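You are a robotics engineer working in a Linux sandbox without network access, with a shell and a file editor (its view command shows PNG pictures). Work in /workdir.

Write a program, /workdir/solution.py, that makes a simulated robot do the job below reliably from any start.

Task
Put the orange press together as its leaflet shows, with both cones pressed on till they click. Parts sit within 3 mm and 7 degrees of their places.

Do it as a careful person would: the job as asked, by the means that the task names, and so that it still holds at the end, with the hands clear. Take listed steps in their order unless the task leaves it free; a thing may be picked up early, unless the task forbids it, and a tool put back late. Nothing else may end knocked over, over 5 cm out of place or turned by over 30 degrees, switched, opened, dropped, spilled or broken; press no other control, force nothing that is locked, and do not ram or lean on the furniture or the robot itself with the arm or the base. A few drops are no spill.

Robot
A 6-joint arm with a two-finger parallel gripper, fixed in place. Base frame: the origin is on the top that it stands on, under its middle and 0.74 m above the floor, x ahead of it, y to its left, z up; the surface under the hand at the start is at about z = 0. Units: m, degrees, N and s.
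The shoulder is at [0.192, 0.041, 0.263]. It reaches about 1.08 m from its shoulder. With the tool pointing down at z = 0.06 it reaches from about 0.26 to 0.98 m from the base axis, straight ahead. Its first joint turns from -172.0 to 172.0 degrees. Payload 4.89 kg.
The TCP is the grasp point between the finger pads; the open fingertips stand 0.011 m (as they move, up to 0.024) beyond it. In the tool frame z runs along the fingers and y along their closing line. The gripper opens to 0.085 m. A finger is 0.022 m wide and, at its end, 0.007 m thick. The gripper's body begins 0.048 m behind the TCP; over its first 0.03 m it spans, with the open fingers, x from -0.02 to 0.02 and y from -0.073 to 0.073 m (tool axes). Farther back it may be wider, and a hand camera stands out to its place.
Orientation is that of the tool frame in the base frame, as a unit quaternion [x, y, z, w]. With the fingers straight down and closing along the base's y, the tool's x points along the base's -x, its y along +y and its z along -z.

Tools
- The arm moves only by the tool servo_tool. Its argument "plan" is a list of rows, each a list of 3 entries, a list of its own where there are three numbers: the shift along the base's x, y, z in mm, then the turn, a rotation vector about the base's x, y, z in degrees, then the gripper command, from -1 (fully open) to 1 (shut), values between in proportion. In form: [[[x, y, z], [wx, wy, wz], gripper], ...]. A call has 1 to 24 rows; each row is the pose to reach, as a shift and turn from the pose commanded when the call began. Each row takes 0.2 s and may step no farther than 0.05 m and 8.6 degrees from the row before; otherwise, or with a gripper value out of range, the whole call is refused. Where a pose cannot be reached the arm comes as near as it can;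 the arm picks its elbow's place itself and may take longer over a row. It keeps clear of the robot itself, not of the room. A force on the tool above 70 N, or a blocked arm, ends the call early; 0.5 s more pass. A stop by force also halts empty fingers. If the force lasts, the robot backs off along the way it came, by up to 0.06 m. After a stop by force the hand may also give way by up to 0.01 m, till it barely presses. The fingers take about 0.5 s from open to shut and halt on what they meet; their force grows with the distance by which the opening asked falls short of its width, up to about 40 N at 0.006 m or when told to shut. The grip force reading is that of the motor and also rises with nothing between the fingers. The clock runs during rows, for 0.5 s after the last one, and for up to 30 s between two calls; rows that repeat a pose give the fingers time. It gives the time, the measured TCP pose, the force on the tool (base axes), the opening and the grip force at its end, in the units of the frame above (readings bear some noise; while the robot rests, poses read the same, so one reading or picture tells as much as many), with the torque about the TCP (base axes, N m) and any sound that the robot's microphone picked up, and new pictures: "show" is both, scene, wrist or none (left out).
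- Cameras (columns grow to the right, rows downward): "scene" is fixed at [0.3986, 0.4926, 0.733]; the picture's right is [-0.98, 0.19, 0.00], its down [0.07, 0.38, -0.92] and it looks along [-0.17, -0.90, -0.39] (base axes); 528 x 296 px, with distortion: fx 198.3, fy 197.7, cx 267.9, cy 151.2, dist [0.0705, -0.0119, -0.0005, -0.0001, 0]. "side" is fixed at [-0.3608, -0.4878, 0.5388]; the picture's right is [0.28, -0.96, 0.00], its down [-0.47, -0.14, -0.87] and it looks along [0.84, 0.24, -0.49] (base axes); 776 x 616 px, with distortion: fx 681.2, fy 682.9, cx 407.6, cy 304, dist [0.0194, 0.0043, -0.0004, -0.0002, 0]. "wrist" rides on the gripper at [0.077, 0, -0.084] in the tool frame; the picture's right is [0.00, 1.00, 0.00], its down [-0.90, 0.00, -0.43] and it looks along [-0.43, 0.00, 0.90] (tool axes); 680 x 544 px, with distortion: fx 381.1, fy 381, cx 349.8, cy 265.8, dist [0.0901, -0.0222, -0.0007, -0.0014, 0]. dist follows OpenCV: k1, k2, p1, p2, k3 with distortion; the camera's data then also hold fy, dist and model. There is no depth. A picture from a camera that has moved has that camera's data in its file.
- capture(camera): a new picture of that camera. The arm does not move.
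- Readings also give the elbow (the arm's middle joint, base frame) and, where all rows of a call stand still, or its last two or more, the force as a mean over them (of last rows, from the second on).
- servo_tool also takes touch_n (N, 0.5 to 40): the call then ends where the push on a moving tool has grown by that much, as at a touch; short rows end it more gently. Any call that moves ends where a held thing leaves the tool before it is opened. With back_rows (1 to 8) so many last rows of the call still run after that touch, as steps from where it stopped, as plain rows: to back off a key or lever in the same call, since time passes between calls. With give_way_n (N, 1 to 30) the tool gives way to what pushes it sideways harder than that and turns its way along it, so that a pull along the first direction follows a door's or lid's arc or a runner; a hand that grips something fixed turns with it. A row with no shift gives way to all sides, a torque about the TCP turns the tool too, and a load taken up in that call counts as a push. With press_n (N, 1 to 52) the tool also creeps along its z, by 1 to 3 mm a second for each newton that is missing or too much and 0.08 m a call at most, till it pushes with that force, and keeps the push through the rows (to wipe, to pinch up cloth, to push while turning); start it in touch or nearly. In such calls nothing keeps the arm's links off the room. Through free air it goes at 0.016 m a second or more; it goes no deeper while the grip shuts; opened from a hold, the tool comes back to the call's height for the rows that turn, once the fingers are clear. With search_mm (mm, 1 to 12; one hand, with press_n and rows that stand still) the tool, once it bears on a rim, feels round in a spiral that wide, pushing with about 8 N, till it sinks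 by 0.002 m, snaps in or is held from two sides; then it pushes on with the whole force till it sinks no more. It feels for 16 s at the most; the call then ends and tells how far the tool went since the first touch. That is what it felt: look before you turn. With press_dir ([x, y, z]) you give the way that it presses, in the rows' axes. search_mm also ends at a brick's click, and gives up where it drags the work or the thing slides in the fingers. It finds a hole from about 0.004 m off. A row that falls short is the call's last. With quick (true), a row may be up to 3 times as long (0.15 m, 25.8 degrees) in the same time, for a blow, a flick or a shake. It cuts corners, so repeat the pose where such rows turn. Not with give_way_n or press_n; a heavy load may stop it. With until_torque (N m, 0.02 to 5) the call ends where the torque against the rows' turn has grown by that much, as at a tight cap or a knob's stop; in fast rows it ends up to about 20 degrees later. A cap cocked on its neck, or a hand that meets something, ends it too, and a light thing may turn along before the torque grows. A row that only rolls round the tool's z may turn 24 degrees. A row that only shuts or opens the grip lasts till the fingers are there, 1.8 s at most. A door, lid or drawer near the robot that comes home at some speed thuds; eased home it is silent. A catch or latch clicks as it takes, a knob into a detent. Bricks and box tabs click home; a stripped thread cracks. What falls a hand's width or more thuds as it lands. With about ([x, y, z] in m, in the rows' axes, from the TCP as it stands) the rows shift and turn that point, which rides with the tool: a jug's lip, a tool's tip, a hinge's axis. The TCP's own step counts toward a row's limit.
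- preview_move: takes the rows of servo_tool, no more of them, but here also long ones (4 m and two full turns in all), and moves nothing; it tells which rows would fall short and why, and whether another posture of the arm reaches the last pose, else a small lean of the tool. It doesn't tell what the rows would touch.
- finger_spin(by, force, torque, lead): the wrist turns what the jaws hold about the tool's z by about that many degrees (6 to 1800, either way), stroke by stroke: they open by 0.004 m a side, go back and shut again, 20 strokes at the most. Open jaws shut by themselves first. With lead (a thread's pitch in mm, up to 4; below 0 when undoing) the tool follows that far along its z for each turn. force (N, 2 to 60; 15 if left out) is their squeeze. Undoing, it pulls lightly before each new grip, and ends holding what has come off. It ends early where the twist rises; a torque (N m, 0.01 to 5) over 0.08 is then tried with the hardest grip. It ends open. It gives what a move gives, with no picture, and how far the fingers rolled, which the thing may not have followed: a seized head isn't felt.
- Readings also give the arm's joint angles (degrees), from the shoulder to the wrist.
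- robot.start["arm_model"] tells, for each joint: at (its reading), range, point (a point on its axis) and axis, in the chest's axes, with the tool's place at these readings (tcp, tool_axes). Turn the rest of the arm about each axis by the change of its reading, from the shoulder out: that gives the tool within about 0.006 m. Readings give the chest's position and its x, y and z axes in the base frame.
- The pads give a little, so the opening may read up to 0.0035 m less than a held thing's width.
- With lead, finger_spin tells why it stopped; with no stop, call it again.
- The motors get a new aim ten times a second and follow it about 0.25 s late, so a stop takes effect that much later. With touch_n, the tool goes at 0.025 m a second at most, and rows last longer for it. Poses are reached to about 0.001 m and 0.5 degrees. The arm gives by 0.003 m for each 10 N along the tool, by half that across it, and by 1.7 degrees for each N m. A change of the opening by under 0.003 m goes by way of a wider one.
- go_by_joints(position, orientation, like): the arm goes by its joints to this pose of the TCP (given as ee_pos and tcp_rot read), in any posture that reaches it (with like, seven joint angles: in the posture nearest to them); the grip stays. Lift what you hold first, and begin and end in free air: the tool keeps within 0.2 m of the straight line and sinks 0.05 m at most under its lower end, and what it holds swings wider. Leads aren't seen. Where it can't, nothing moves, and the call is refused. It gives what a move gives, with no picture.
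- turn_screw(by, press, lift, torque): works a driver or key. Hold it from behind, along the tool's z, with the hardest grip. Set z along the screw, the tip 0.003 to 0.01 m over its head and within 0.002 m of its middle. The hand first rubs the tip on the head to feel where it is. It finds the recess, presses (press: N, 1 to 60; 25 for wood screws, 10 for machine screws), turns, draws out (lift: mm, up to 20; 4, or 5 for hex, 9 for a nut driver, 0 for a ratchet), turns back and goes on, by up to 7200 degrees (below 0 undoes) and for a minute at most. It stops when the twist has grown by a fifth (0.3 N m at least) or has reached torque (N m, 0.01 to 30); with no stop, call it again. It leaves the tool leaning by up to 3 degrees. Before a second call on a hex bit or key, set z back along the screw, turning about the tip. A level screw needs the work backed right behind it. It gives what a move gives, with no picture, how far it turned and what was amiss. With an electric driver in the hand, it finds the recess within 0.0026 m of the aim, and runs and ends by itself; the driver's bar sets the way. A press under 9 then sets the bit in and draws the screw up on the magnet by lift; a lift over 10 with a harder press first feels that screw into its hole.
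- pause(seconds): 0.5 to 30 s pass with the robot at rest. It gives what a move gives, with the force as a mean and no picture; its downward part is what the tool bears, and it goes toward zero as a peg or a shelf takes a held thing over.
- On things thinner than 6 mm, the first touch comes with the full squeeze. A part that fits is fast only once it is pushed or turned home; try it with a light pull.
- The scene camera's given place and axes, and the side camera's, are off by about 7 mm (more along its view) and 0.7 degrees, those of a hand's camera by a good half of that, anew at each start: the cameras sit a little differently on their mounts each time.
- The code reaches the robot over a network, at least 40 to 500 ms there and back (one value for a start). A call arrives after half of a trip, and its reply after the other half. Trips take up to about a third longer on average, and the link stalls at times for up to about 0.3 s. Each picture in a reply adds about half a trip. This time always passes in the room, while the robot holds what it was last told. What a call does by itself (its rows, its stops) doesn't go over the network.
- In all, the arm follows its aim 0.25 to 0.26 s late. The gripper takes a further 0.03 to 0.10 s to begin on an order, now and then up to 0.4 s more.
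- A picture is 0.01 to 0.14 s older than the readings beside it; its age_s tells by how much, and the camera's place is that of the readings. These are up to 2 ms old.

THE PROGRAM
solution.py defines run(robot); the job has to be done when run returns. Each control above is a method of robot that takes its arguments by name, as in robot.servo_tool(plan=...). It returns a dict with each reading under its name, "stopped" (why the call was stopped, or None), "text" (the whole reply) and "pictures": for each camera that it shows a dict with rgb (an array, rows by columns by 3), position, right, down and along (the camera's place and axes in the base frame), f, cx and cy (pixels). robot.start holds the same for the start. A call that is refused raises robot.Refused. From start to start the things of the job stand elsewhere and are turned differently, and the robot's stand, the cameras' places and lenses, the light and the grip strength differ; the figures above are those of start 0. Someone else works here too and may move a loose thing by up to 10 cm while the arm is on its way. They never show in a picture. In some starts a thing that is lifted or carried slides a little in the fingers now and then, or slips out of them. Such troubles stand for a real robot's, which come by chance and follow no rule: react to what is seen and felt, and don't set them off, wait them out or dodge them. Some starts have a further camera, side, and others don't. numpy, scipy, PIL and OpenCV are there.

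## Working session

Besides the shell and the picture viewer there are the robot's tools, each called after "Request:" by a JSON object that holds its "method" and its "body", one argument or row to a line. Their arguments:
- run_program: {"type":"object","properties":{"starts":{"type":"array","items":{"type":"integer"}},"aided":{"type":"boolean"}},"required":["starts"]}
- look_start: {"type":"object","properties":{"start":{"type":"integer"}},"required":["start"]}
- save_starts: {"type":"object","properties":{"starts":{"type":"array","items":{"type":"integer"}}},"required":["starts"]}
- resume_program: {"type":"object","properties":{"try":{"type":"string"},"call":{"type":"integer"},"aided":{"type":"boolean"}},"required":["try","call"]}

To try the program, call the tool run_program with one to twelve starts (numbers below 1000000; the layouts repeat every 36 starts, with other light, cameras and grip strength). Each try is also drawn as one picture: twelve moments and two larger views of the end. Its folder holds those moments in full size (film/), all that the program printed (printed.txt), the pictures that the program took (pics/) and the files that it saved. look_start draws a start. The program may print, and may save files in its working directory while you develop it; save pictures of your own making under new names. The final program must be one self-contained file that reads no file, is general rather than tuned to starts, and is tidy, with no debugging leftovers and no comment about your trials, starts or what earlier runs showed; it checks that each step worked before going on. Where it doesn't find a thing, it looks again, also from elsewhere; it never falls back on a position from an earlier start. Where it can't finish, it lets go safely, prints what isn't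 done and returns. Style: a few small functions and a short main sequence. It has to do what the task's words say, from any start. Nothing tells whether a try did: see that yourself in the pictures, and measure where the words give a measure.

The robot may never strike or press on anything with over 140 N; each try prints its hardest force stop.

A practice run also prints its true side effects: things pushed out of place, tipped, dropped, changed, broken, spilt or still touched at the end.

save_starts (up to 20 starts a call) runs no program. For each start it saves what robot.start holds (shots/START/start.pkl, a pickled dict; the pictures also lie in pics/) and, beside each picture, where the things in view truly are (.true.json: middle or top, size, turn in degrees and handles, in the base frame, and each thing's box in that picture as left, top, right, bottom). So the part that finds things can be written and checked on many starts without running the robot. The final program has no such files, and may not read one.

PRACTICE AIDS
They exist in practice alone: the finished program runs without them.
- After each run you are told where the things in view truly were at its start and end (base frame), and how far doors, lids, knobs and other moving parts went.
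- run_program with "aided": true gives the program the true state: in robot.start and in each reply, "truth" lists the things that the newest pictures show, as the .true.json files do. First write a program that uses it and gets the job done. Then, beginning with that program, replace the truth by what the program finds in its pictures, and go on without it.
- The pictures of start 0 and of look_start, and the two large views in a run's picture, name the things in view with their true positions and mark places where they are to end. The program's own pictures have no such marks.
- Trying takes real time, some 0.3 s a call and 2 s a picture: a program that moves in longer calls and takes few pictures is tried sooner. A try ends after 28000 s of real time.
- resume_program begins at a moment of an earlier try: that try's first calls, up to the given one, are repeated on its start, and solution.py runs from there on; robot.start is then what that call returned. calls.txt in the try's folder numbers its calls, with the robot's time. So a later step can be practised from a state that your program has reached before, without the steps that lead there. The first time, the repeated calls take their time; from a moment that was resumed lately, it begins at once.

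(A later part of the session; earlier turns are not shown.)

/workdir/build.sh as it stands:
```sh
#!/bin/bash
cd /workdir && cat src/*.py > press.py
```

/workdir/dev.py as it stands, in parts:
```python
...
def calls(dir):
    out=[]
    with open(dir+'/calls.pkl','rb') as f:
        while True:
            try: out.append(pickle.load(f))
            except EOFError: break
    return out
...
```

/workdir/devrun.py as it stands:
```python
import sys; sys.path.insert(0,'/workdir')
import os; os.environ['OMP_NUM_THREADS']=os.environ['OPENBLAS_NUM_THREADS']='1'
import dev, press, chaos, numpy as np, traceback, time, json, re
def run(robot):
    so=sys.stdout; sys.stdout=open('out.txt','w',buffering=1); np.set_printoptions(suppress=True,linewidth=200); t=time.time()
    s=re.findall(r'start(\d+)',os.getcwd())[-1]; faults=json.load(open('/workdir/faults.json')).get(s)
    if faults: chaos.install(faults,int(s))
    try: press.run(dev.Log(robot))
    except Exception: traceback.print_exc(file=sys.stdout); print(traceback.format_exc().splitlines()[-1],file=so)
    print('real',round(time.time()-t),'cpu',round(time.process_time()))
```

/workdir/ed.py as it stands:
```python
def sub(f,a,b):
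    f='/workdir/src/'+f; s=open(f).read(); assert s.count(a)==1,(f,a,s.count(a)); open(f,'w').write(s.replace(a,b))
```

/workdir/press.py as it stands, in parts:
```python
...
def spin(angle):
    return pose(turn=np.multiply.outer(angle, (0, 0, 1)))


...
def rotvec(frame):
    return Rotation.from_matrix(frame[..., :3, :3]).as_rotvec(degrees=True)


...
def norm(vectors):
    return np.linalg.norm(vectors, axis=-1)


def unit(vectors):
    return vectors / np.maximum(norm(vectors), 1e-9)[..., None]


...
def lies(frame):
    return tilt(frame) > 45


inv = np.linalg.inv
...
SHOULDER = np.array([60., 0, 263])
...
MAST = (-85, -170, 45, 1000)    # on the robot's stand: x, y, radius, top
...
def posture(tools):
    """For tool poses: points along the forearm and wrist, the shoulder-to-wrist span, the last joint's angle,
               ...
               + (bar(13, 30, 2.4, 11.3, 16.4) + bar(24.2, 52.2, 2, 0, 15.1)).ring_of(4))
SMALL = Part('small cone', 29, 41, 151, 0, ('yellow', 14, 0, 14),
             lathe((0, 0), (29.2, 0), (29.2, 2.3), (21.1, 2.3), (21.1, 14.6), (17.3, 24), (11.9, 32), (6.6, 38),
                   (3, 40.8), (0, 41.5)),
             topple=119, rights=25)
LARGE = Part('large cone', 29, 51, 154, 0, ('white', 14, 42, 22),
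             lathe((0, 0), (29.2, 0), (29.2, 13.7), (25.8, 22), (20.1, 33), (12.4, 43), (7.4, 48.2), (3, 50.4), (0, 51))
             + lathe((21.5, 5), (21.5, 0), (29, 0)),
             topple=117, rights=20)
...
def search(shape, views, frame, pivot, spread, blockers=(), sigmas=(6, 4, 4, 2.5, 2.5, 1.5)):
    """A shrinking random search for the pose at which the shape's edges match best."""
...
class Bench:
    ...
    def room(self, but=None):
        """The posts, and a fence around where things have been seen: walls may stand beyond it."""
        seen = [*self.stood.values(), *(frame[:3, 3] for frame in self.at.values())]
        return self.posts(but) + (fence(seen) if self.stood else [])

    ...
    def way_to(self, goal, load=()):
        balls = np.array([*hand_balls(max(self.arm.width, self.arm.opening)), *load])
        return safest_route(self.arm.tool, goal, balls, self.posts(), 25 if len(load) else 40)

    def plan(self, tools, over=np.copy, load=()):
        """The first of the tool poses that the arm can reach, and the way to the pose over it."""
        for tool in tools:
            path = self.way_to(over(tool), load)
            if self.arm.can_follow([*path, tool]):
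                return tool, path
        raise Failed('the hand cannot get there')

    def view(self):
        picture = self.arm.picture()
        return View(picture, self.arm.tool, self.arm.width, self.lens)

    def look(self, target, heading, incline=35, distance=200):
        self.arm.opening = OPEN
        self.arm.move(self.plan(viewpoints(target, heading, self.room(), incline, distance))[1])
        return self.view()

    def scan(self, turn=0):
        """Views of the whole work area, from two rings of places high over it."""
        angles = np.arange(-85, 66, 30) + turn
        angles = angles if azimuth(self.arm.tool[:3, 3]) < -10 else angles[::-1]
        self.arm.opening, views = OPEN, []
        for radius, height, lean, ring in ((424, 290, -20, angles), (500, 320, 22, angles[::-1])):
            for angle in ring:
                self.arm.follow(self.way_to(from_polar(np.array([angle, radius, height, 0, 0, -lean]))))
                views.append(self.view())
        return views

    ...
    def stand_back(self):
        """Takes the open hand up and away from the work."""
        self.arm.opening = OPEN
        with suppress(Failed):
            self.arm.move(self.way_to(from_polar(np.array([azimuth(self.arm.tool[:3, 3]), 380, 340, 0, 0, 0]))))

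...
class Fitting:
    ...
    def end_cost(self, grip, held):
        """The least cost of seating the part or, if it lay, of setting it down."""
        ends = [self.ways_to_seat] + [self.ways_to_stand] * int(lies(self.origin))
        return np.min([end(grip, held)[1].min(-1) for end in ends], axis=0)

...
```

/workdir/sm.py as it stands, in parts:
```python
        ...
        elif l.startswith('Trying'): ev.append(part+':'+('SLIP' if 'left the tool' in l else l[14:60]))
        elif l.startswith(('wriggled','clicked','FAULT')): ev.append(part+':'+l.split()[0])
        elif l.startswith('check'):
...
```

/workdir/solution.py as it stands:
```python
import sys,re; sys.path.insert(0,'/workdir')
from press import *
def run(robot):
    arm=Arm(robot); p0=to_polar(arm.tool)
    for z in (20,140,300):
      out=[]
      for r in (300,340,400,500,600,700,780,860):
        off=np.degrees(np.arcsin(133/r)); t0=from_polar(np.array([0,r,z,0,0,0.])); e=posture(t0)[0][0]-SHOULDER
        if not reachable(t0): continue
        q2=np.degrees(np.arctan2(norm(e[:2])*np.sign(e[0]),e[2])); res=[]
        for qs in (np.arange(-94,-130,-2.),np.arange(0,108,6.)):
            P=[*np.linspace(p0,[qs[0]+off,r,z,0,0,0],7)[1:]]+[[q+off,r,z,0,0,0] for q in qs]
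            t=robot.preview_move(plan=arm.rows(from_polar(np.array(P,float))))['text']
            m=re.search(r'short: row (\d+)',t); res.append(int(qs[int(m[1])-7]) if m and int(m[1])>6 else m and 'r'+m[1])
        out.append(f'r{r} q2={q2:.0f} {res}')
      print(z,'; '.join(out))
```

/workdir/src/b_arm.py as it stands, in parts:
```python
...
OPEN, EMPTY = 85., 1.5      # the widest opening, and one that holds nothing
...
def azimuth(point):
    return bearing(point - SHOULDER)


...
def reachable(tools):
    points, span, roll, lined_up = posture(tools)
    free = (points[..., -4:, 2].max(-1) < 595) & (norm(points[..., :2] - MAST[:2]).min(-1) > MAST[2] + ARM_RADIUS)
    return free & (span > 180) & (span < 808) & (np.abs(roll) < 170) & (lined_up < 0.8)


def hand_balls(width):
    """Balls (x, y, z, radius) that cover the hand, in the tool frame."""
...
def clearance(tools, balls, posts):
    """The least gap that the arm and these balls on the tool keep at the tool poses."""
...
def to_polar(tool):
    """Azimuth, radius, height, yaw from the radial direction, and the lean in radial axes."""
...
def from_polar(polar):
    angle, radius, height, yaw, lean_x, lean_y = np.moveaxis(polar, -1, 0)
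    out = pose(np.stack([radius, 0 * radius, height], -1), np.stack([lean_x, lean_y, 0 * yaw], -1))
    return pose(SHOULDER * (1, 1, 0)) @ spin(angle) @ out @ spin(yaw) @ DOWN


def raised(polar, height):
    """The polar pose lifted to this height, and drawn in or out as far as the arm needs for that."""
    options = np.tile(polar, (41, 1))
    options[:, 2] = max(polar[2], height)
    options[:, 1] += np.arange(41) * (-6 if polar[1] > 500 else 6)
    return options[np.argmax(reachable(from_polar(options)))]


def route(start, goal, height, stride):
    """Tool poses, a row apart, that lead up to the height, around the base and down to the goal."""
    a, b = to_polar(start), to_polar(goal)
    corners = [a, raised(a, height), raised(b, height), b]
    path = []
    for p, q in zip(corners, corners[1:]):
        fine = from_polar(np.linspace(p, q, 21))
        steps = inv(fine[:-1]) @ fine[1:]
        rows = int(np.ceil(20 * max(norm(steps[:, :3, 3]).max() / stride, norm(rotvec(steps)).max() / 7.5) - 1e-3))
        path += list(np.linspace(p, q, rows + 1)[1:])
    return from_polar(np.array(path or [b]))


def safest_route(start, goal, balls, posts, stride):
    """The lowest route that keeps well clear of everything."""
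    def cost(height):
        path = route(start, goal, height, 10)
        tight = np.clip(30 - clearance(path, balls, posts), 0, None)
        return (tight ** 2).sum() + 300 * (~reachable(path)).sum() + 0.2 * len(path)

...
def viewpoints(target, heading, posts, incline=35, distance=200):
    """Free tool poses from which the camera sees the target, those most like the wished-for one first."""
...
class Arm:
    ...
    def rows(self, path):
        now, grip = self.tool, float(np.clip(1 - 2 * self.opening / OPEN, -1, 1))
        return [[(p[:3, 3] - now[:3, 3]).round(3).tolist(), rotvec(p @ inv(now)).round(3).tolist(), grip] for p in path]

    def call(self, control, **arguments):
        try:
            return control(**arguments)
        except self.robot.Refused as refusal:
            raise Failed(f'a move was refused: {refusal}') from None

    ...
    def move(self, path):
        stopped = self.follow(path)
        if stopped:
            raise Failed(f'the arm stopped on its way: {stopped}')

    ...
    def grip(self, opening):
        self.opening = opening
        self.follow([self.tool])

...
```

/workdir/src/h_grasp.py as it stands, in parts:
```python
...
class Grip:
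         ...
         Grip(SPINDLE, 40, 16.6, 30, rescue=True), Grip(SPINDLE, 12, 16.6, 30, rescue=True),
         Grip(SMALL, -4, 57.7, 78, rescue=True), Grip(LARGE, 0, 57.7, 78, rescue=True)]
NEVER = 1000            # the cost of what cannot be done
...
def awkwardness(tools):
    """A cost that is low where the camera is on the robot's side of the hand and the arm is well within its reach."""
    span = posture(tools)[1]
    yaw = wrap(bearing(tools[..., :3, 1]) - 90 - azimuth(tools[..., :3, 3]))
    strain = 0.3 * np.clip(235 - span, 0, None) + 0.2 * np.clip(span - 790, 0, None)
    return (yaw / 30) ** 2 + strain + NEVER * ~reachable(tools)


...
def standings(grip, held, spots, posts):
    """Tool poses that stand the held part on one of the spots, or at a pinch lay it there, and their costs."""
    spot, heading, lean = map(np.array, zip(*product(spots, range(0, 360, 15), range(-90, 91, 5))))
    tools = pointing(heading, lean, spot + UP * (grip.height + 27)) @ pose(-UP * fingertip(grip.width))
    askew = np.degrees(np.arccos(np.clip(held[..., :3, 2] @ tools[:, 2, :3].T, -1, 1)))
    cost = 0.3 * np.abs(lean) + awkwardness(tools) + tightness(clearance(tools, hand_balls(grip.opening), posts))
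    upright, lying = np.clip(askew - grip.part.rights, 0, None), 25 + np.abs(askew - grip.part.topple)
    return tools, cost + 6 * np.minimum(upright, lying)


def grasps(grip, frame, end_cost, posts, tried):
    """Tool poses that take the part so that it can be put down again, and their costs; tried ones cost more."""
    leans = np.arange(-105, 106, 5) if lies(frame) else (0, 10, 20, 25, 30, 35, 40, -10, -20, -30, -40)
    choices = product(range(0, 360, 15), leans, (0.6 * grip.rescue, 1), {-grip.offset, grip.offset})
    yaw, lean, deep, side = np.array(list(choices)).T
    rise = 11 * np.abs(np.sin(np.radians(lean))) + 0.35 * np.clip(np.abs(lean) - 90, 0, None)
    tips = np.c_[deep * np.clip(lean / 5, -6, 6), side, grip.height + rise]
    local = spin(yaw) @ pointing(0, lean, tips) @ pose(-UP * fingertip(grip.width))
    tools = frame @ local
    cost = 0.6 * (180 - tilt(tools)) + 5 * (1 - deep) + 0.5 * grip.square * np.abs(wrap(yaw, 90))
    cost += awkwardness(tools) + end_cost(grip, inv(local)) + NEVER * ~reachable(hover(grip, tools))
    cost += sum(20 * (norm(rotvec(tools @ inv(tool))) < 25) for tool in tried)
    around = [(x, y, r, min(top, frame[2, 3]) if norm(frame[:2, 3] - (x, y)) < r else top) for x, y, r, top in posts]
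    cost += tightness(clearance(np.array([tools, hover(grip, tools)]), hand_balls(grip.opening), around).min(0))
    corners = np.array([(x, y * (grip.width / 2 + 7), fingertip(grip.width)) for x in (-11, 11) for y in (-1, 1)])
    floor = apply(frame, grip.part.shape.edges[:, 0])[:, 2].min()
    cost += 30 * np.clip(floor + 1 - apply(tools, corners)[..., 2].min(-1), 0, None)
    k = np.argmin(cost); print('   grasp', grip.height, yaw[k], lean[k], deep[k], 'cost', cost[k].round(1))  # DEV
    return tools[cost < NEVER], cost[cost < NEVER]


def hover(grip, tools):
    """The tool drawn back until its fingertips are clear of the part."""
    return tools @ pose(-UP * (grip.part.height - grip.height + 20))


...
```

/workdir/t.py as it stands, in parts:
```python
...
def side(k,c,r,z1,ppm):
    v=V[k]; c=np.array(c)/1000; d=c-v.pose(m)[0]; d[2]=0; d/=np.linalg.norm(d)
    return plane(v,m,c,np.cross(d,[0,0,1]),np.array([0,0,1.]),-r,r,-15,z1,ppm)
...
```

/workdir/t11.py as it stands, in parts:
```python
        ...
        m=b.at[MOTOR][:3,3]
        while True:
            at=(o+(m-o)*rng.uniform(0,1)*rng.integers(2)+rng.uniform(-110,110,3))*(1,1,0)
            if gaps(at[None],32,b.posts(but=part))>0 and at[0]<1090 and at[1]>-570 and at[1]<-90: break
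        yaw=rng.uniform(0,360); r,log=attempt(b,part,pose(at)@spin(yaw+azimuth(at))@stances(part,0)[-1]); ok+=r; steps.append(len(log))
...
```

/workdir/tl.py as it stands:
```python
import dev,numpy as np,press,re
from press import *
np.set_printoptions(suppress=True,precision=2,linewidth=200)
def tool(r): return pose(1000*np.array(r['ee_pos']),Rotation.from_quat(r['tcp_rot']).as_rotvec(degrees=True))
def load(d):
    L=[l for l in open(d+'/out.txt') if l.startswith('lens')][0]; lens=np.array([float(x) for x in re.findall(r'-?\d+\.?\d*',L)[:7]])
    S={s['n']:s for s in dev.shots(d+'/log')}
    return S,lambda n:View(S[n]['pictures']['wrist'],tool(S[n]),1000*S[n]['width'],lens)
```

```bash
cd /workdir && python3 - <<'E'
from ed import sub
sub('h_grasp.py',"Grip(SMALL, -4, 57.7, 78, rescue=True), Grip(LARGE, 0, 57.7, 78, rescue=True)]","Grip(SMALL, -10, 57.7, 78, rescue=True), Grip(LARGE, -4, 57.7, 78, rescue=True)]")
sub('h_grasp.py',"""    leans = np.arange(-105, 106, 5) if lies(frame) else (0, 10, 20, 25, 30, 35, 40, -10, -20, -30, -40)
""","""    most = 180 if grip.rescue else 105
    leans = range(-most, most + 1, 5) if lies(frame) else (0, 10, 20, 25, 30, 35, 40, -10, -20, -30, -40)
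""")
sub('h_grasp.py',"""    rise = 11 * np.abs(np.sin(np.radians(lean))) + 0.35 * np.clip(np.abs(lean) - 90, 0, None)
    tips = np.c_[deep * np.clip(lean / 5, -6, 6), side, grip.height + rise]
""","""    slant = np.sin(np.radians(lean))
    rise = 11 * np.abs(slant) + 0.35 * np.clip(np.abs(lean) - 90, 0, 45)
    tips = np.c_[deep * np.clip(12 * slant, -6, 6), side, grip.height + rise]
""")
sub('h_grasp.py',"""    cost += awkwardness(tools) + end_cost(grip, inv(local)) + NEVER * ~reachable(hover(grip, tools))
""","""    cost += awkwardness(tools) + NEVER * ~reachable(hover(grip, tools))
""")
sub('h_grasp.py',"""    return tools[cost < NEVER], cost[cost < NEVER]
""","""    if (cost < NEVER).any():
        cost[cost < NEVER] += end_cost(grip, inv(local[cost < NEVER]))
    return tools[cost < NEVER], cost[cost < NEVER]
""")
sub('h_grasp.py',"""    askew = np.degrees(np.arccos(np.clip(held[..., :3, 2] @ tools[:, 2, :3].T, -1, 1)))
""","""    askew = np.degrees(np.arccos(np.clip(held[..., :3, 2] @ tools[:, 2, :3].T, -1, 1)))
    away = np.clip(held[..., :3, 2] @ (spin(-azimuth(spot)) @ tools)[:, 0, :3].T, 0, None)
""")
sub('h_grasp.py',"""    upright, lying = np.clip(askew - grip.part.rights, 0, None), 25 + np.abs(askew - grip.part.topple)
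""","""    upright, lying = np.clip(askew - grip.part.rights, 0, None), 25 + np.abs(askew - grip.part.topple) + 15 * away
""")
s=open('t11.py').read().replace("        while True:\n","        for _ in range(200):\n").replace("at[1]<-90","at[1]<-60"); open('t11.py','w').write(s)
E
./build.sh; export OMP_NUM_THREADS=1 OPENBLAS_NUM_THREADS=1; (timeout 540 python3 -u t11.py 0 40 > o1.txt 2>&1 &) ; timeout 540 python3 -u t11.py 1 40 -v > o2.txt 2>&1; sleep 5; cat o1.txt; echo; cat o2.txt
```

```text
22 small [ 245. -440.] 180 gap 115.0 False ['R28/95>60:35', 'R1/120>0:120', 'R1/120>0:120', 'R1/120>0:120', 'R26/120>0:120']
14 small [ 213. -524.] 256 gap 208.0 True ['g24/100>65:35', 'g14/105>65:40', 'g29/90>65:25', 'seat0/0']
33 large [924. -84.] 5 gap 345.0 True ['R2/115>0:115', 'R31/90>60:30', 'g27/90>65:25', 'seat0/0']
29 small [ 824. -281.] 294 gap 92.0 False ['R1/120>0:120', 'g19/100>65:35', 'g24/100>65:35', 'g24/100>65:35', 'g24/100>65:35']
38 40 [ 0  0 23 13  2  2]

17 small [ 431. -235.] 152 gap 47.0 True ['R42/80>55:25', 'seat0/0']
9 large [ 710. -308.] 194 gap 157.0 True ['g22/100>65:35', 'g26/95>65:30', 'g55/70>50:20', 'seat0/0']
29 small [ 790. -209.] 145 gap 104.0 True ['R42/80>55:25', 'seat0/0']
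32 large [1003. -257.] 353 gap 405.0 True ['R13/130>15:115', 'R43/85>65:20', 'seat0/0']
26 small [ 438. -437.] 349 gap 75.0 True ['g45/85>60:25', 'seat0/0']
15 large [ 922. -125.] 330 gap 364.0 True ['g36/95>65:30', 'R47/80>60:20', 'seat0/0']
15 small [ 301. -359.] 307 gap 65.0 True ['g29/90>65:25', 'seat0/0']
7 large [ 832. -238.] 271 gap 276.0 True ['g37/80>60:20', 'seat0/0']
1 small [ 134. -449.] 289 gap 157.0 False ['g20/105>65:40', 'g14/105>65:40', 'g14/105>65:40', 'R17/130>10:120', 'g37/95>65:30']
12 large [649. -71.] 170 gap 215.0 True ['g37/80>60:20', 'seat0/0']
22 small [ 183. -379.] 101 gap 44.0 True ['R49/80>55:25', 'seat0/0']
16 large [ 916. -138.] 242 gap 359.0 True ['R42/75>55:20', 'seat0/0']
32 small [ 156. -514.] 64 gap 148.0 True ['R56/65>40:25', 'seat0/0']
5 large [ 734. -369.] 228 gap 175.0 True ['g31/90>65:25', 'seat0/0']
0 small [ 156. -519.] 228 gap 189.0 True ['g37/95>65:30', 'seat0/0']
26 large [ 935. -279.] 88 gap 332.0 True ['R39/90>60:30', 'g39/90>65:25', 'seat0/0']
12 small [  91. -453.] 46 gap 134.0 True ['R42/80>55:25', 'seat0/0']
2 large [ 964. -197.] 302 gap 380.0 True ['R47/80>60:20', 'seat0/0']
15 small [ 370. -199.] 215 gap 55.0 True ['g24/100>65:35', 'g37/85>60:25', 'seat0/0']
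34 large [ 735. -189.] 106 gap 198.0 True ['g40/80>60:20', 'seat0/0']
32 small [ 226. -469.] 142 gap 104.0 True ['g37/85>60:25', 'seat0/0']
22 large [ 661. -274.] 231 gap 70.0 False ['R28/130>15:115', 'R14/115>0:115', 'R3/120>5:115', 'g33/100>60:40', 'R22/95>60:35']
7 small [ 266. -520.] 350 gap 197.0 True ['R1/120>0:120', 'g34/85>60:25', 'seat0/0']
13 large [ 826. -349.] 6 gap 222.0 True ['R2/115>0:115', 'g27/90>65:25', 'seat0/0']
26 small [ 107. -487.] 290 gap 171.0 True ['R1/120>0:120', 'g19/100>65:35', 'g28/95>65:30', 'seat0/0']
35 large [836. 445.] 204 gap 356.0 True ['g40/80>60:20', 'seat0/0']
6 small [ 368. -465.] 155 gap 180.0 True ['g34/85>60:25', 'seat0/0']
8 large [ 719. -215.] 217 gap 149.0 True ['R51/75>55:20', 'seat10/10']
11 small [ 245. -348.] 209 gap 93.0 True ['g24/100>60:40', 'R49/80>55:25', 'seat0/0']
23 large [625. 476.] 107 gap 263.0 True ['R51/75>55:20', 'seat0/0']
5 small [ 273. -336.] 186 gap 68.0 True ['g37/95>65:30', 'seat0/0']
4 large [ 877. -232.] 227 gap 278.0 True ['g37/80>60:20', 'seat0/0']
20 small [ 249. -314.] 58 gap 39.0 True ['R45/85>60:25', 'seat10/10']
23 large [787. 577.] 290 gap 399.0 True ['R47/80>60:20', 'seat0/0']
1 small [ 237. -400.] 113 gap 67.0 True ['g32/90>65:25', 'seat0/0']
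11 large [ 875. -271.] 277 gap 276.0 True ['g35/85>60:25', 'seat0/0']
12 small [ 183. -463.] 288 gap 114.0 True ['g19/100>65:35', 'g29/90>65:25', 'seat0/0']
20 large [ 950. -273.] 57 gap 454.0 True ['R8/125>10:115', 'R14/115>0:115', 'g44/75>55:20', 'seat0/0']
9 small [ 321. -163.] 294 gap 44.0 True ['g34/85>60:25', 'seat0/0']
35 large [878. 364.] 329 gap 325.0 True ['R2/115>0:115', 'g39/90>60:30', 'g40/80>60:20', 'seat0/0']
38 40 [ 0  0 26  8  4  2]
```

```bash
cd /workdir && python3 - <<'E'
from ed import sub
sub('h_grasp.py',"""    away = np.clip(held[..., :3, 2] @ (spin(-azimuth(spot)) @ tools)[:, 0, :3].T, 0, None)
""","""    outward = held[..., :3, 2] @ (spin(-azimuth(spot)) @ tools)[:, 0, :3].T
    unhandy = np.clip(outward * (norm((spot - SHOULDER)[:, :2]) - 600) / 12, 0, 15)     # a tip that is hard to get at
""")
sub('h_grasp.py',"+ 15 * away\n","+ unhandy\n")
sub('h_grasp.py',"    cost += awkwardness(tools) + NEVER * ~reachable(hover(grip, tools))\n","    cost += 15 * grip.rescue + awkwardness(tools) + NEVER * ~reachable(hover(grip, tools))\n")
import json
json.dump({str(k):{'small cone':['topple'],'large cone':['topple']} for k in (164,165,169,153,161,159)},open('faults.json','w'))
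E
./build.sh; cp devrun.py solution.py
```

```text
(no output)
```

Request:
{"method": "run_program", "body": {
  "starts": [164,165,169,153,161,159]
}}

```text
start 164: the program ran to its end; ended at 706 s after 369 calls; force stops 0; side effects: none; picture: runs/033_start164/film.png
truly, at the start (base frame, m): press motor middle [0.428, -0.351, 0.04], turned 178.0 degrees; juice jug middle [0.569, -0.155, 0.042], turned -172.0 degrees; drive spindle middle [0.27, -0.267, 0.056], turned -178.0 degrees; pulp disc middle [0.841, -0.355, 0.019], turned -3.0 degrees; strainer basket middle [0.228, -0.461, 0.027], turned 1.0 degrees; pulp sweeper middle [0.658, -0.341, 0.021], turned 8.0 degrees; dust cover middle [0.091, -0.289, 0.053], turned -178.0 degrees; small cone middle [0.071, -0.405, 0.029], turned -86.0 degrees; large cone middle [0.846, -0.237, 0.034], turned 158.0 degrees; parts board middle [0.173, -0.356, 0.016], turned -178.0 degrees
truly, at the end (base frame, m): press motor middle [0.428, -0.351, 0.04], turned 178.0 degrees; juice jug middle [0.41, -0.35, 0.104], turned 178.0 degrees; drive spindle middle [0.428, -0.351, 0.116], turned -92.0 degrees; pulp disc middle [0.428, -0.351, 0.123], turned -2.0 degrees; strainer basket middle [0.428, -0.351, 0.136], turned 29.0 degrees; pulp sweeper middle [0.429, -0.351, 0.137], turned -2.0 degrees; dust cover middle [0.428, -0.352, 0.188], turned -150.0 degrees; small cone middle [0.428, -0.351, 0.171], turned -87.0 degrees; large cone middle [0.428, -0.351, 0.179], turned 172.0 degrees; parts board middle [0.173, -0.356, 0.016], turned -178.0 degrees

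start 165: the program ran to its end; ended at 50 s after 37 calls; force stops 0; side effects: none; picture: runs/033_start165/film.png
truly, at the start (base frame, m): press motor middle [0.529, -0.287, 0.04], turned -93.0 degrees; juice jug middle [0.708, -0.265, 0.044], turned 84.0 degrees; drive spindle middle [0.374, -0.244, 0.056], turned 179.0 degrees; pulp disc middle [0.91, -0.372, 0.019], turned -135.0 degrees; strainer basket middle [0.262, -0.447, 0.027], turned 53.0 degrees; pulp sweeper middle [0.504, -0.503, 0.013], turned 0.0 degrees; dust cover middle [0.194, -0.256, 0.053], turned 179.0 degrees; small cone middle [0.074, -0.402, 0.021], turned 176.0 degrees; large cone middle [0.956, -0.202, 0.03], turned 111.0 degrees; parts board middle [0.273, -0.327, 0.016], turned 179.0 degrees
truly, at the end (base frame, m): press motor middle [0.529, -0.287, 0.04], turned -93.0 degrees; juice jug middle [0.708, -0.265, 0.044], turned 84.0 degrees; drive spindle middle [0.374, -0.244, 0.056], turned 179.0 degrees; pulp disc middle [0.91, -0.372, 0.019], turned -135.0 degrees; strainer basket middle [0.262, -0.447, 0.027], turned 53.0 degrees; pulp sweeper middle [0.504, -0.503, 0.013], turned 0.0 degrees; dust cover middle [0.194, -0.256, 0.053], turned 179.0 degrees; small cone middle [0.074, -0.402, 0.021], turned 176.0 degrees; large cone middle [0.956, -0.202, 0.03], turned 111.0 degrees; parts board middle [0.273, -0.327, 0.016], turned 179.0 degrees

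start 169: the program ran to its end; ended at 618 s after 343 calls; force stops 0; side effects: none; picture: runs/033_start169/film.png
truly, at the start (base frame, m): press motor middle [0.543, -0.332, 0.04], turned 180.0 degrees; juice jug middle [0.762, -0.171, 0.041], turned 46.0 degrees; drive spindle middle [0.39, -0.218, 0.056], turned -179.0 degrees; pulp disc middle [0.804, -0.391, 0.019], turned 134.0 degrees; strainer basket middle [0.367, -0.37, 0.027], turned -179.0 degrees; pulp sweeper middle [0.548, -0.168, 0.013], turned -38.0 degrees; dust cover middle [0.099, -0.325, 0.05], turned -134.0 degrees; small cone middle [0.332, -0.509, 0.021], turned 154.0 degrees; large cone middle [0.94, -0.246, 0.034], turned -171.0 degrees
truly, at the end (base frame, m): press motor middle [0.543, -0.332, 0.04], turned 180.0 degrees; juice jug middle [0.525, -0.333, 0.104], turned 180.0 degrees; drive spindle middle [0.544, -0.333, 0.116], turned 180.0 degrees; pulp disc middle [0.543, -0.333, 0.123], turned 120.0 degrees; strainer basket middle [0.544, -0.333, 0.136], turned -151.0 degrees; pulp sweeper middle [0.544, -0.333, 0.137], turned -90.0 degrees; dust cover middle [0.544, -0.333, 0.188], turned -107.0 degrees; small cone middle [0.544, -0.333, 0.171], turned -177.0 degrees; large cone middle [0.544, -0.333, 0.179], turned 25.0 degrees; parts board middle [0.291, -0.305, 0.016], turned -179.0 degrees

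start 153: the program ran to its end; ended at 668 s after 384 calls; force stops 0; side effects: none; picture: runs/033_start153/film.png
truly, at the start (base frame, m): press motor middle [0.48, -0.284, 0.04], turned 180.0 degrees; juice jug middle [0.676, -0.195, 0.044], turned -179.0 degrees; drive spindle middle [0.317, -0.22, 0.056], turned 179.0 degrees; pulp disc middle [0.907, -0.282, 0.017], turned 146.0 degrees; strainer basket middle [0.096, -0.389, 0.027], turned -90.0 degrees; pulp sweeper middle [0.663, -0.35, 0.021], turned -159.0 degrees; dust cover middle [0.285, -0.399, 0.053], turned -33.0 degrees; small cone middle [0.259, -0.119, 0.021], turned -169.0 degrees; large cone middle [0.851, -0.148, 0.034], turned 91.0 degrees; parts board middle [0.216, -0.304, 0.016], turned 179.0 degrees
truly, at the end (base frame, m): press motor middle [0.48, -0.284, 0.04], turned 180.0 degrees; juice jug middle [0.462, -0.284, 0.104], turned 180.0 degrees; drive spindle middle [0.48, -0.284, 0.116], turned -179.0 degrees; pulp disc middle [0.48, -0.283, 0.123], turned 120.0 degrees; strainer basket middle [0.48, -0.284, 0.136], turned -33.0 degrees; pulp sweeper middle [0.48, -0.285, 0.137], turned 180.0 degrees; dust cover middle [0.481, -0.284, 0.188], turned -3.0 degrees; small cone middle [0.48, -0.284, 0.171], turned -126.0 degrees; large cone middle [0.48, -0.284, 0.179], turned -141.0 degrees; parts board middle [0.216, -0.304, 0.016], turned 179.0 degrees

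start 161: the program ran to its end; ended at 735 s after 403 calls; force stops 0; side effects: none; picture: runs/033_start161/film.png
truly, at the start (base frame, m): press motor middle [0.529, -0.334, 0.04], turned 176.0 degrees; juice jug middle [0.743, -0.158, 0.043], turned 15.0 degrees; drive spindle middle [0.372, -0.232, 0.056], turned 176.0 degrees; pulp disc middle [0.87, -0.393, 0.019], turned 180.0 degrees; strainer basket middle [0.286, -0.476, 0.025], turned -91.0 degrees; pulp sweeper middle [0.705, -0.397, 0.021], turned -160.0 degrees; dust cover middle [0.273, -0.203, 0.053], turned -92.0 degrees; small cone middle [0.141, -0.324, 0.029], turned -137.0 degrees; large cone middle [0.949, -0.193, 0.032], turned 3.0 degrees; parts board middle [0.266, -0.309, 0.016], turned 176.0 degrees
truly, at the end (base frame, m): press motor middle [0.529, -0.334, 0.04], turned 176.0 degrees; juice jug middle [0.511, -0.332, 0.104], turned 176.0 degrees; drive spindle middle [0.528, -0.334, 0.116], turned 176.0 degrees; pulp disc middle [0.529, -0.333, 0.123], turned 176.0 degrees; strainer basket middle [0.529, -0.334, 0.136], turned -35.0 degrees; pulp sweeper middle [0.529, -0.335, 0.137], turned 176.0 degrees; dust cover middle [0.529, -0.334, 0.188], turned -96.0 degrees; small cone middle [0.528, -0.334, 0.171], turned -81.0 degrees; large cone middle [0.528, -0.334, 0.179], turned 12.0 degrees; parts board middle [0.266, -0.309, 0.016], turned 176.0 degrees

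start 159: the program ran to its end; ended at 820 s after 453 calls; force stops 0; side effects: none; picture: runs/033_start159/film.png
truly, at the start (base frame, m): press motor middle [0.532, -0.325, 0.04], turned 175.0 degrees; juice jug middle [0.662, -0.14, 0.042], turned -174.0 degrees; drive spindle middle [0.376, -0.267, 0.056], turned 178.0 degrees; pulp disc middle [0.88, -0.386, 0.019], turned -179.0 degrees; strainer basket middle [0.357, -0.52, 0.025], turned 4.0 degrees; pulp sweeper middle [0.715, -0.394, 0.021], turned -159.0 degrees; dust cover middle [0.195, -0.277, 0.053], turned 178.0 degrees; small cone middle [0.31, -0.263, 0.029], turned -93.0 degrees; large cone middle [0.942, -0.168, 0.031], turned 70.0 degrees; parts board middle [0.273, -0.349, 0.016], turned 178.0 degrees
truly, at the end (base frame, m): press motor middle [0.532, -0.325, 0.04], turned 175.0 degrees; juice jug middle [0.514, -0.324, 0.104], turned 175.0 degrees; drive spindle middle [0.532, -0.326, 0.116], turned 175.0 degrees; pulp disc middle [0.533, -0.326, 0.123], turned 175.0 degrees; strainer basket middle [0.532, -0.325, 0.136], turned 29.0 degrees; pulp sweeper middle [0.532, -0.326, 0.137], turned 175.0 degrees; dust cover middle [0.532, -0.325, 0.188], turned -157.0 degrees; small cone middle [0.532, -0.326, 0.171], turned -162.0 degrees; large cone middle [0.532, -0.326, 0.179], turned 64.0 degrees; parts board middle [0.273, -0.349, 0.016], turned 178.0 degrees
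```

```bash
cd /workdir && python3 sm.py runs/033*; cat runs/033_start165/out.txt | cut -c1-200; python3 - <<'E'
import dev,numpy as np
from tl import *
C=dev.calls('runs/033_start165/log')
for n,name,k,r,tag in C[-9:]:
    print(n,name,len(k['plan']),k['plan'][-1],r['text'][:230] if name=='preview_move' else (to_polar(tool(r)).round(),r['joint_angles'] if 'joint_angles' in r else [v for a,v in r.items() if 'joint' in a],r['stopped']))
E
```

```text
033_start153 real 825 cpu 78 worst 1.2/1.0 ['pulp :slid5/5q0.53', 'small:the fingers are empty.', 'small:FAULT', 'small:the fingers are empty.', 'small:slid2/23q0.4', 'large:FAULT', 'large:the fingers are empty.'] lowq ['small0.0', 'small0.0', 'large0.01']
033_start159 real 1107 cpu 103 worst 1.0/2.9 ['small:FAULT', 'small:the fingers are empty.', 'small:slid2/8q0.5', 'large:FAULT', 'large:the fingers are empty.', 'large:the fingers are empty.', 'cover:slid4/1q0.33'] lowq ['small0.0', 'large0.05', 'large0.31', 'large0.02']
033_start161 real 1008 cpu 87 worst 0.8/3.3 ['small:FAULT', 'small:the fingers are empty.', 'small:slid3/9q0.43', 'large:FAULT', 'large:the fingers are empty.', 'large:slid3/1q0.51'] lowq ['small0.04', 'large0.07']
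033_start164 real 866 cpu 87 worst 0.9/0.5 ['pulp :the fingers are empty.', 'small:FAULT', 'small:slid2/7q0.53', 'large:FAULT', 'large:the fingers are empty.', 'large:slid9/2q0.55'] lowq ['large0.06']
033_start165 real 67 cpu 7 worst 0.0/0.0 ['Stopped: the hand cannot get there. Not in place: jug, spindle, pulp disc, basket, sweeper'] lowq []
033_start169 real 814 cpu 83 worst 1.1/0.7 ['jug 6:slid5/0q0.48', 'small:FAULT', 'large:FAULT', 'large:the fingers are empty.'] lowq ['large0.06']
Stopped: the hand cannot get there. Not in place: jug, spindle, pulp disc, basket, sweeper, small cone, large cone, cover
real 67 cpu 7
29 preview_move 20 [[426.801, 189.547, -139.194], [24.347, -0.079, -11.693], -1.0] would fall short: row 1, 2, 3, 4, 5 (row 1: the arm would meet the robot's body; short by 0.012 m and 0.0 degrees; another posture of the arm reaches the last pose)
30 preview_move 19 [[414.688, 174.135, -144.536], [34.288, -4.724, -26.038], -1.0] would fall short: row 1, 2, 3, 4, 5, 6 (row 1: the arm would meet the robot's body; short by 0.012 m and 0.0 degrees; another posture of the arm reaches the last pose)
31 preview_move 20 [[440.76, 239.734, -64.565], [14.319, -1.836, -26.751], -1.0] would fall short: row 1, 2, 3, 4, 5 (row 1: the arm would meet the robot's body; short by 0.012 m and 0.0 degrees; another posture of the arm reaches the last pose)
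32 preview_move 20 [[427.255, 224.874, -100.817], [14.178, 1.916, 3.092], -1.0] would fall short: row 1, 2, 3, 4, 5 (row 1: the arm would meet the robot's body; short by 0.012 m and 0.0 degrees; another posture of the arm reaches the last pose)
33 preview_move 20 [[432.413, 189.628, -139.194], [24.109, 3.095, 3.081], -1.0] would fall short: row 1, 2, 3, 4, 5 (row 1: the arm would meet the robot's body; short by 0.012 m and 0.0 degrees; another posture of the arm reaches the last pose)
34 preview_move 19 [[405.67, 179.169, -144.536], [33.809, -9.278, -40.57], -1.0] would fall short: row 1, 2, 3, 4, 5, 6 (row 1: the arm would meet the robot's body; short by 0.012 m and 0.0 degrees; another posture of the arm reaches the last pose)
35 preview_move 20 [[424.701, 171.605, -144.536], [34.363, -0.207, -11.494], -1.0] would fall short: row 1, 2, 3, 4, 5, 6 (row 1: the arm would meet the robot's body; short by 0.012 m and 0.0 degrees; another posture of the arm reaches the last pose)
36 preview_move 20 [[433.829, 249.599, -105.461], [4.313, 0.175, -11.907], -1.0] would fall short: row 1, 2, 3, 4, 5 (row 1: the arm would meet the robot's body; short by 0.012 m and 0.0 degrees; another posture of the arm reaches the last pose)
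37 servo_tool 9 [[-9.925, 122.148, 20.9], [21.702, 2.104, -0.549], -1.0] (array([-85., 474., 320.,   1.,   1., -22.]), [[-106.2, -11.8, 0.0, 127.5, 136.0, 81.8, -20.0], [190.0, -150.0]], None)
```

```bash
cd /workdir && python3 - <<'E'
from ed import sub
sub('b_arm.py','''    """The polar pose lifted to this height, and drawn in or out as far as the arm needs for that."""
    options = np.tile(polar, (41, 1))
    options[:, 2] = max(polar[2], height)
    options[:, 1] += np.arange(41) * (-6 if polar[1] > 500 else 6)
    return options[np.argmax(reachable(from_polar(options)))]
''','''    """The polar pose lifted to this height, and moved in, out or around as far as the arm needs for that."""
    lifted = np.r_[polar[:2], max(polar[2], height), polar[3:]]
    if reachable(from_polar(lifted)):
        return lifted
    moves = np.array(list(product(range(0, 19, 3), range(-240, 241, 8), *[[0]] * 4)))
    return lifted + moves[np.argmin(norm(moves[:, :2] * (8, 1)) + 1000 * ~reachable(from_polar(lifted + moves)))]
''')
sub('i_job.py',"self.way_to(from_polar(np.array([angle, radius, height, 0, 0, -lean])))","self.way_to(overhead(angle, radius, height, lean))")
sub('i_job.py',"self.way_to(from_polar(np.array([azimuth(self.arm.tool[:3, 3]), 380, 340, 0, 0, 0])))","self.way_to(overhead(azimuth(self.arm.tool[:3, 3]), 380, 340))")
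sub('b_arm.py','''def route(start''','''def overhead(angle, radius, height, lean=0):
    """A tool pose within reach, at or near this place, with the camera on the robot's side."""
    return from_polar(raised(np.array([angle, radius, 0, 0, 0, -lean]), height))


def route(start''')
sub('i_job.py','''        self.arm.opening = OPEN
        self.arm.move(self.plan(viewpoints(target, heading, self.room(), incline, distance))[1])
        return self.view()
''','''        self.arm.opening, tools = OPEN, viewpoints(target, heading, self.room(), incline, distance)
        try:
            self.arm.move(self.plan(tools)[1])
        except Failed:
            print('look failed')  # DEV
            self.stand_back()
            self.arm.move(self.plan(tools[1:])[1])
        return self.view()
''')
E
./build.sh; cat > solution.py <<'E'
import sys,re,pickle; sys.path.insert(0,'/workdir')
from press import *
def run(robot):
    arm=Arm(robot); p0=to_polar(arm.tool); rng=np.random.default_rng(0); out=[]
    def rnd():
        while True:
            l=rng.choice([20,45,70])*np.sqrt(rng.uniform()); a=rng.uniform(0,6.3)
            p=np.array([rng.uniform(-105,-20) if rng.uniform()<.8 else rng.uniform(-20,70),rng.uniform(260,1080),rng.uniform(15,300),rng.normal(0,60),l*np.cos(a),l*np.sin(a)]); t=from_polar(p)
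            if reachable(t) and clearance(t,hand_balls(85),[])>10: return t
    for k in range(500):
        path=safest_route(arm.tool,rnd(),hand_balls(85),[],40); some=path[np.unique(np.linspace(0,len(path)-1,24).round().astype(int))]
        try: t=robot.preview_move(plan=arm.rows(some))['text']
        except robot.Refused as e: t='refused '+str(e)
        out.append((some,t))
    pickle.dump(out,open('pv.pkl','wb'))
E
```

```text
(no output)
```

Request:
{"method": "run_program", "body": {
  "starts": [0]
}}

```text
start 0: the program ran to its end; ended at 257 s after 500 calls; force stops 0; side effects: none; picture: runs/034_start0/film.png
truly, at the start (base frame, m): press motor middle [0.53, -0.334, 0.04], turned 180.0 degrees; juice jug middle [0.752, -0.166, 0.042], turned 76.0 degrees; drive spindle middle [0.375, -0.249, 0.056], turned 180.0 degrees; pulp disc middle [0.873, -0.407, 0.019], turned -179.0 degrees; strainer basket middle [0.337, -0.455, 0.027], turned 155.0 degrees; pulp sweeper middle [0.701, -0.375, 0.021], turned 68.0 degrees; dust cover middle [0.195, -0.264, 0.053], turned 180.0 degrees; small cone middle [0.122, -0.504, 0.025], turned 80.0 degrees; large cone middle [1.056, -0.326, 0.026], turned -35.0 degrees; parts board middle [0.275, -0.334, 0.016], turned 180.0 degrees
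truly, at the end (base frame, m): press motor middle [0.53, -0.334, 0.04], turned 180.0 degrees; juice jug middle [0.752, -0.166, 0.042], turned 76.0 degrees; drive spindle middle [0.375, -0.249, 0.056], turned 180.0 degrees; pulp disc middle [0.873, -0.407, 0.019], turned -179.0 degrees; strainer basket middle [0.337, -0.455, 0.027], turned 155.0 degrees; pulp sweeper middle [0.701, -0.375, 0.021], turned 68.0 degrees; dust cover middle [0.195, -0.264, 0.053], turned 180.0 degrees; small cone middle [0.122, -0.504, 0.025], turned 80.0 degrees; large cone middle [1.056, -0.326, 0.026], turned -35.0 degrees; parts board middle [0.275, -0.334, 0.016], turned 180.0 degrees
```

```bash
cd /workdir && cat > t12.py <<'E'
import pickle,re,sys,collections
from press import *
np.set_printoptions(suppress=True,precision=1,linewidth=200)
O=pickle.load(open(sys.argv[1],'rb')); c=collections.Counter(); k=0
for some,t in O:
    m=re.search(r'\(row (\d+): (.*?); short by ([\d.]+) m and ([\d.]+)',t)
    if not m: c[t[:25]]+=1; continue
    i=int(m[1])-1; T=some[i]; pts,span,roll,lined=posture(T); ok=bool(reachable(T)); c[m[2][-30:],ok]+=1
    if ok and k<25: k+=1; print(m[2][-14:],m[3],m[4],f'{i+1}/{len(some)}',to_polar(T).round(),'span',span.round(),'roll',roll.round(),'lin',lined.round(2),'mast',norm(pts[:,:2]-MAST[:2]).min().round(),'z',pts[-4:,2].max().round(),'cl',clearance(T,hand_balls(85),[]).round())
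print(c)
E
python3 t12.py runs/034_start0/pv.pkl
```

```text
 the shoulder) 0.035 237.0 20/24 [ -83.  967.  133. -105.   18.  -43.] span 721.0 roll -100.0 lin 0.44 mast 234.0 z 301.0 cl 104.0
 the shoulder) 0.006 94.0 21/24 [-88. 835. 246. -97.  41. -13.] span 711.0 roll -75.0 lin 0.67 mast 136.0 z 430.0 cl 242.0
 the shoulder) 0.003 91.0 20/24 [ -71.  306.  281. -116.   -4.   -6.] span 288.0 roll -91.0 lin 0.02 mast 133.0 z 521.0 cl 149.0
 the shoulder) 0.005 101.0 24/24 [-88. 548.  62. -94. -25.  45.] span 638.0 roll -102.0 lin 0.42 mast 211.0 z 286.0 cl 27.0
 the shoulder) 0.002 88.0 22/24 [ -59.  453.  130. -124.   28.   13.] span 424.0 roll -93.0 lin 0.31 mast 154.0 z 380.0 cl 113.0
 the shoulder) 0.003 100.0 22/24 [ -64.  341.  122. -118.   23.    6.] span 280.0 roll -80.0 lin 0.26 mast 116.0 z 375.0 cl 61.0
 the shoulder) 0.005 85.0 17/24 [ -73.  596.  159. -113.    6.  -10.] span 455.0 roll -97.0 lin 0.14 mast 148.0 z 396.0 cl 162.0
 the shoulder) 0.004 81.0 21/24 [ -77.  713.  207. -109.   23.  -46.] span 457.0 roll -100.0 lin 0.6 mast 121.0 z 356.0 cl 176.0
e robot's body 0.009 170.0 22/24 [ -84.  317.  264. -104.   -8.   40.] span 448.0 roll -97.0 lin 0.26 mast 123.0 z 509.0 cl 157.0
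 the shoulder) 0.002 58.0 16/24 [ -44.  371.  303. -150.   16.  -44.] span 191.0 roll -101.0 lin 0.71 mast 168.0 z 467.0 cl 143.0
 the shoulder) 0.001 40.0 24/24 [ -27.  678.  179. -153.  -10.  -11.] span 536.0 roll -144.0 lin 0.14 mast 320.0 z 412.0 cl 176.0
Counter({'every row is in reach': 489, ('its end (1 is at the shoulder)', True): 10, ("rm would meet the robot's body", True): 1})
```

```bash
cd /workdir && python3 - <<'E'
from ed import sub
sub('b_arm.py','''        now, grip = self.tool, float(np.clip(1 - 2 * self.opening / OPEN, -1, 1))
        return [[(p[:3, 3] - now[:3, 3]).round(3).tolist(), rotvec(p @ inv(now)).round(3).tolist(), grip] for p in path]
''','''        now, grip = self.tool, float(np.clip(1 - 2 * self.opening / OPEN, -1, 1))
        rows, last = [], 0
        for goal in path:
            turn = rotvec(goal @ inv(now))
            last = min(turn, turn - 360 * unit(turn), key=lambda way: norm(way - last))
            rows.append([(goal - now)[:3, 3].round(3).tolist(), last.round(3).tolist(), grip])
        return rows
''')
E
./build.sh; echo '{}' > faults.json; cp devrun.py solution.py; sed -i "s/elif l.startswith(('wriggled','clicked','FAULT'))/elif l.startswith(('wriggled','clicked','FAULT','look failed'))/" sm.py
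```

```text
(no output)
```

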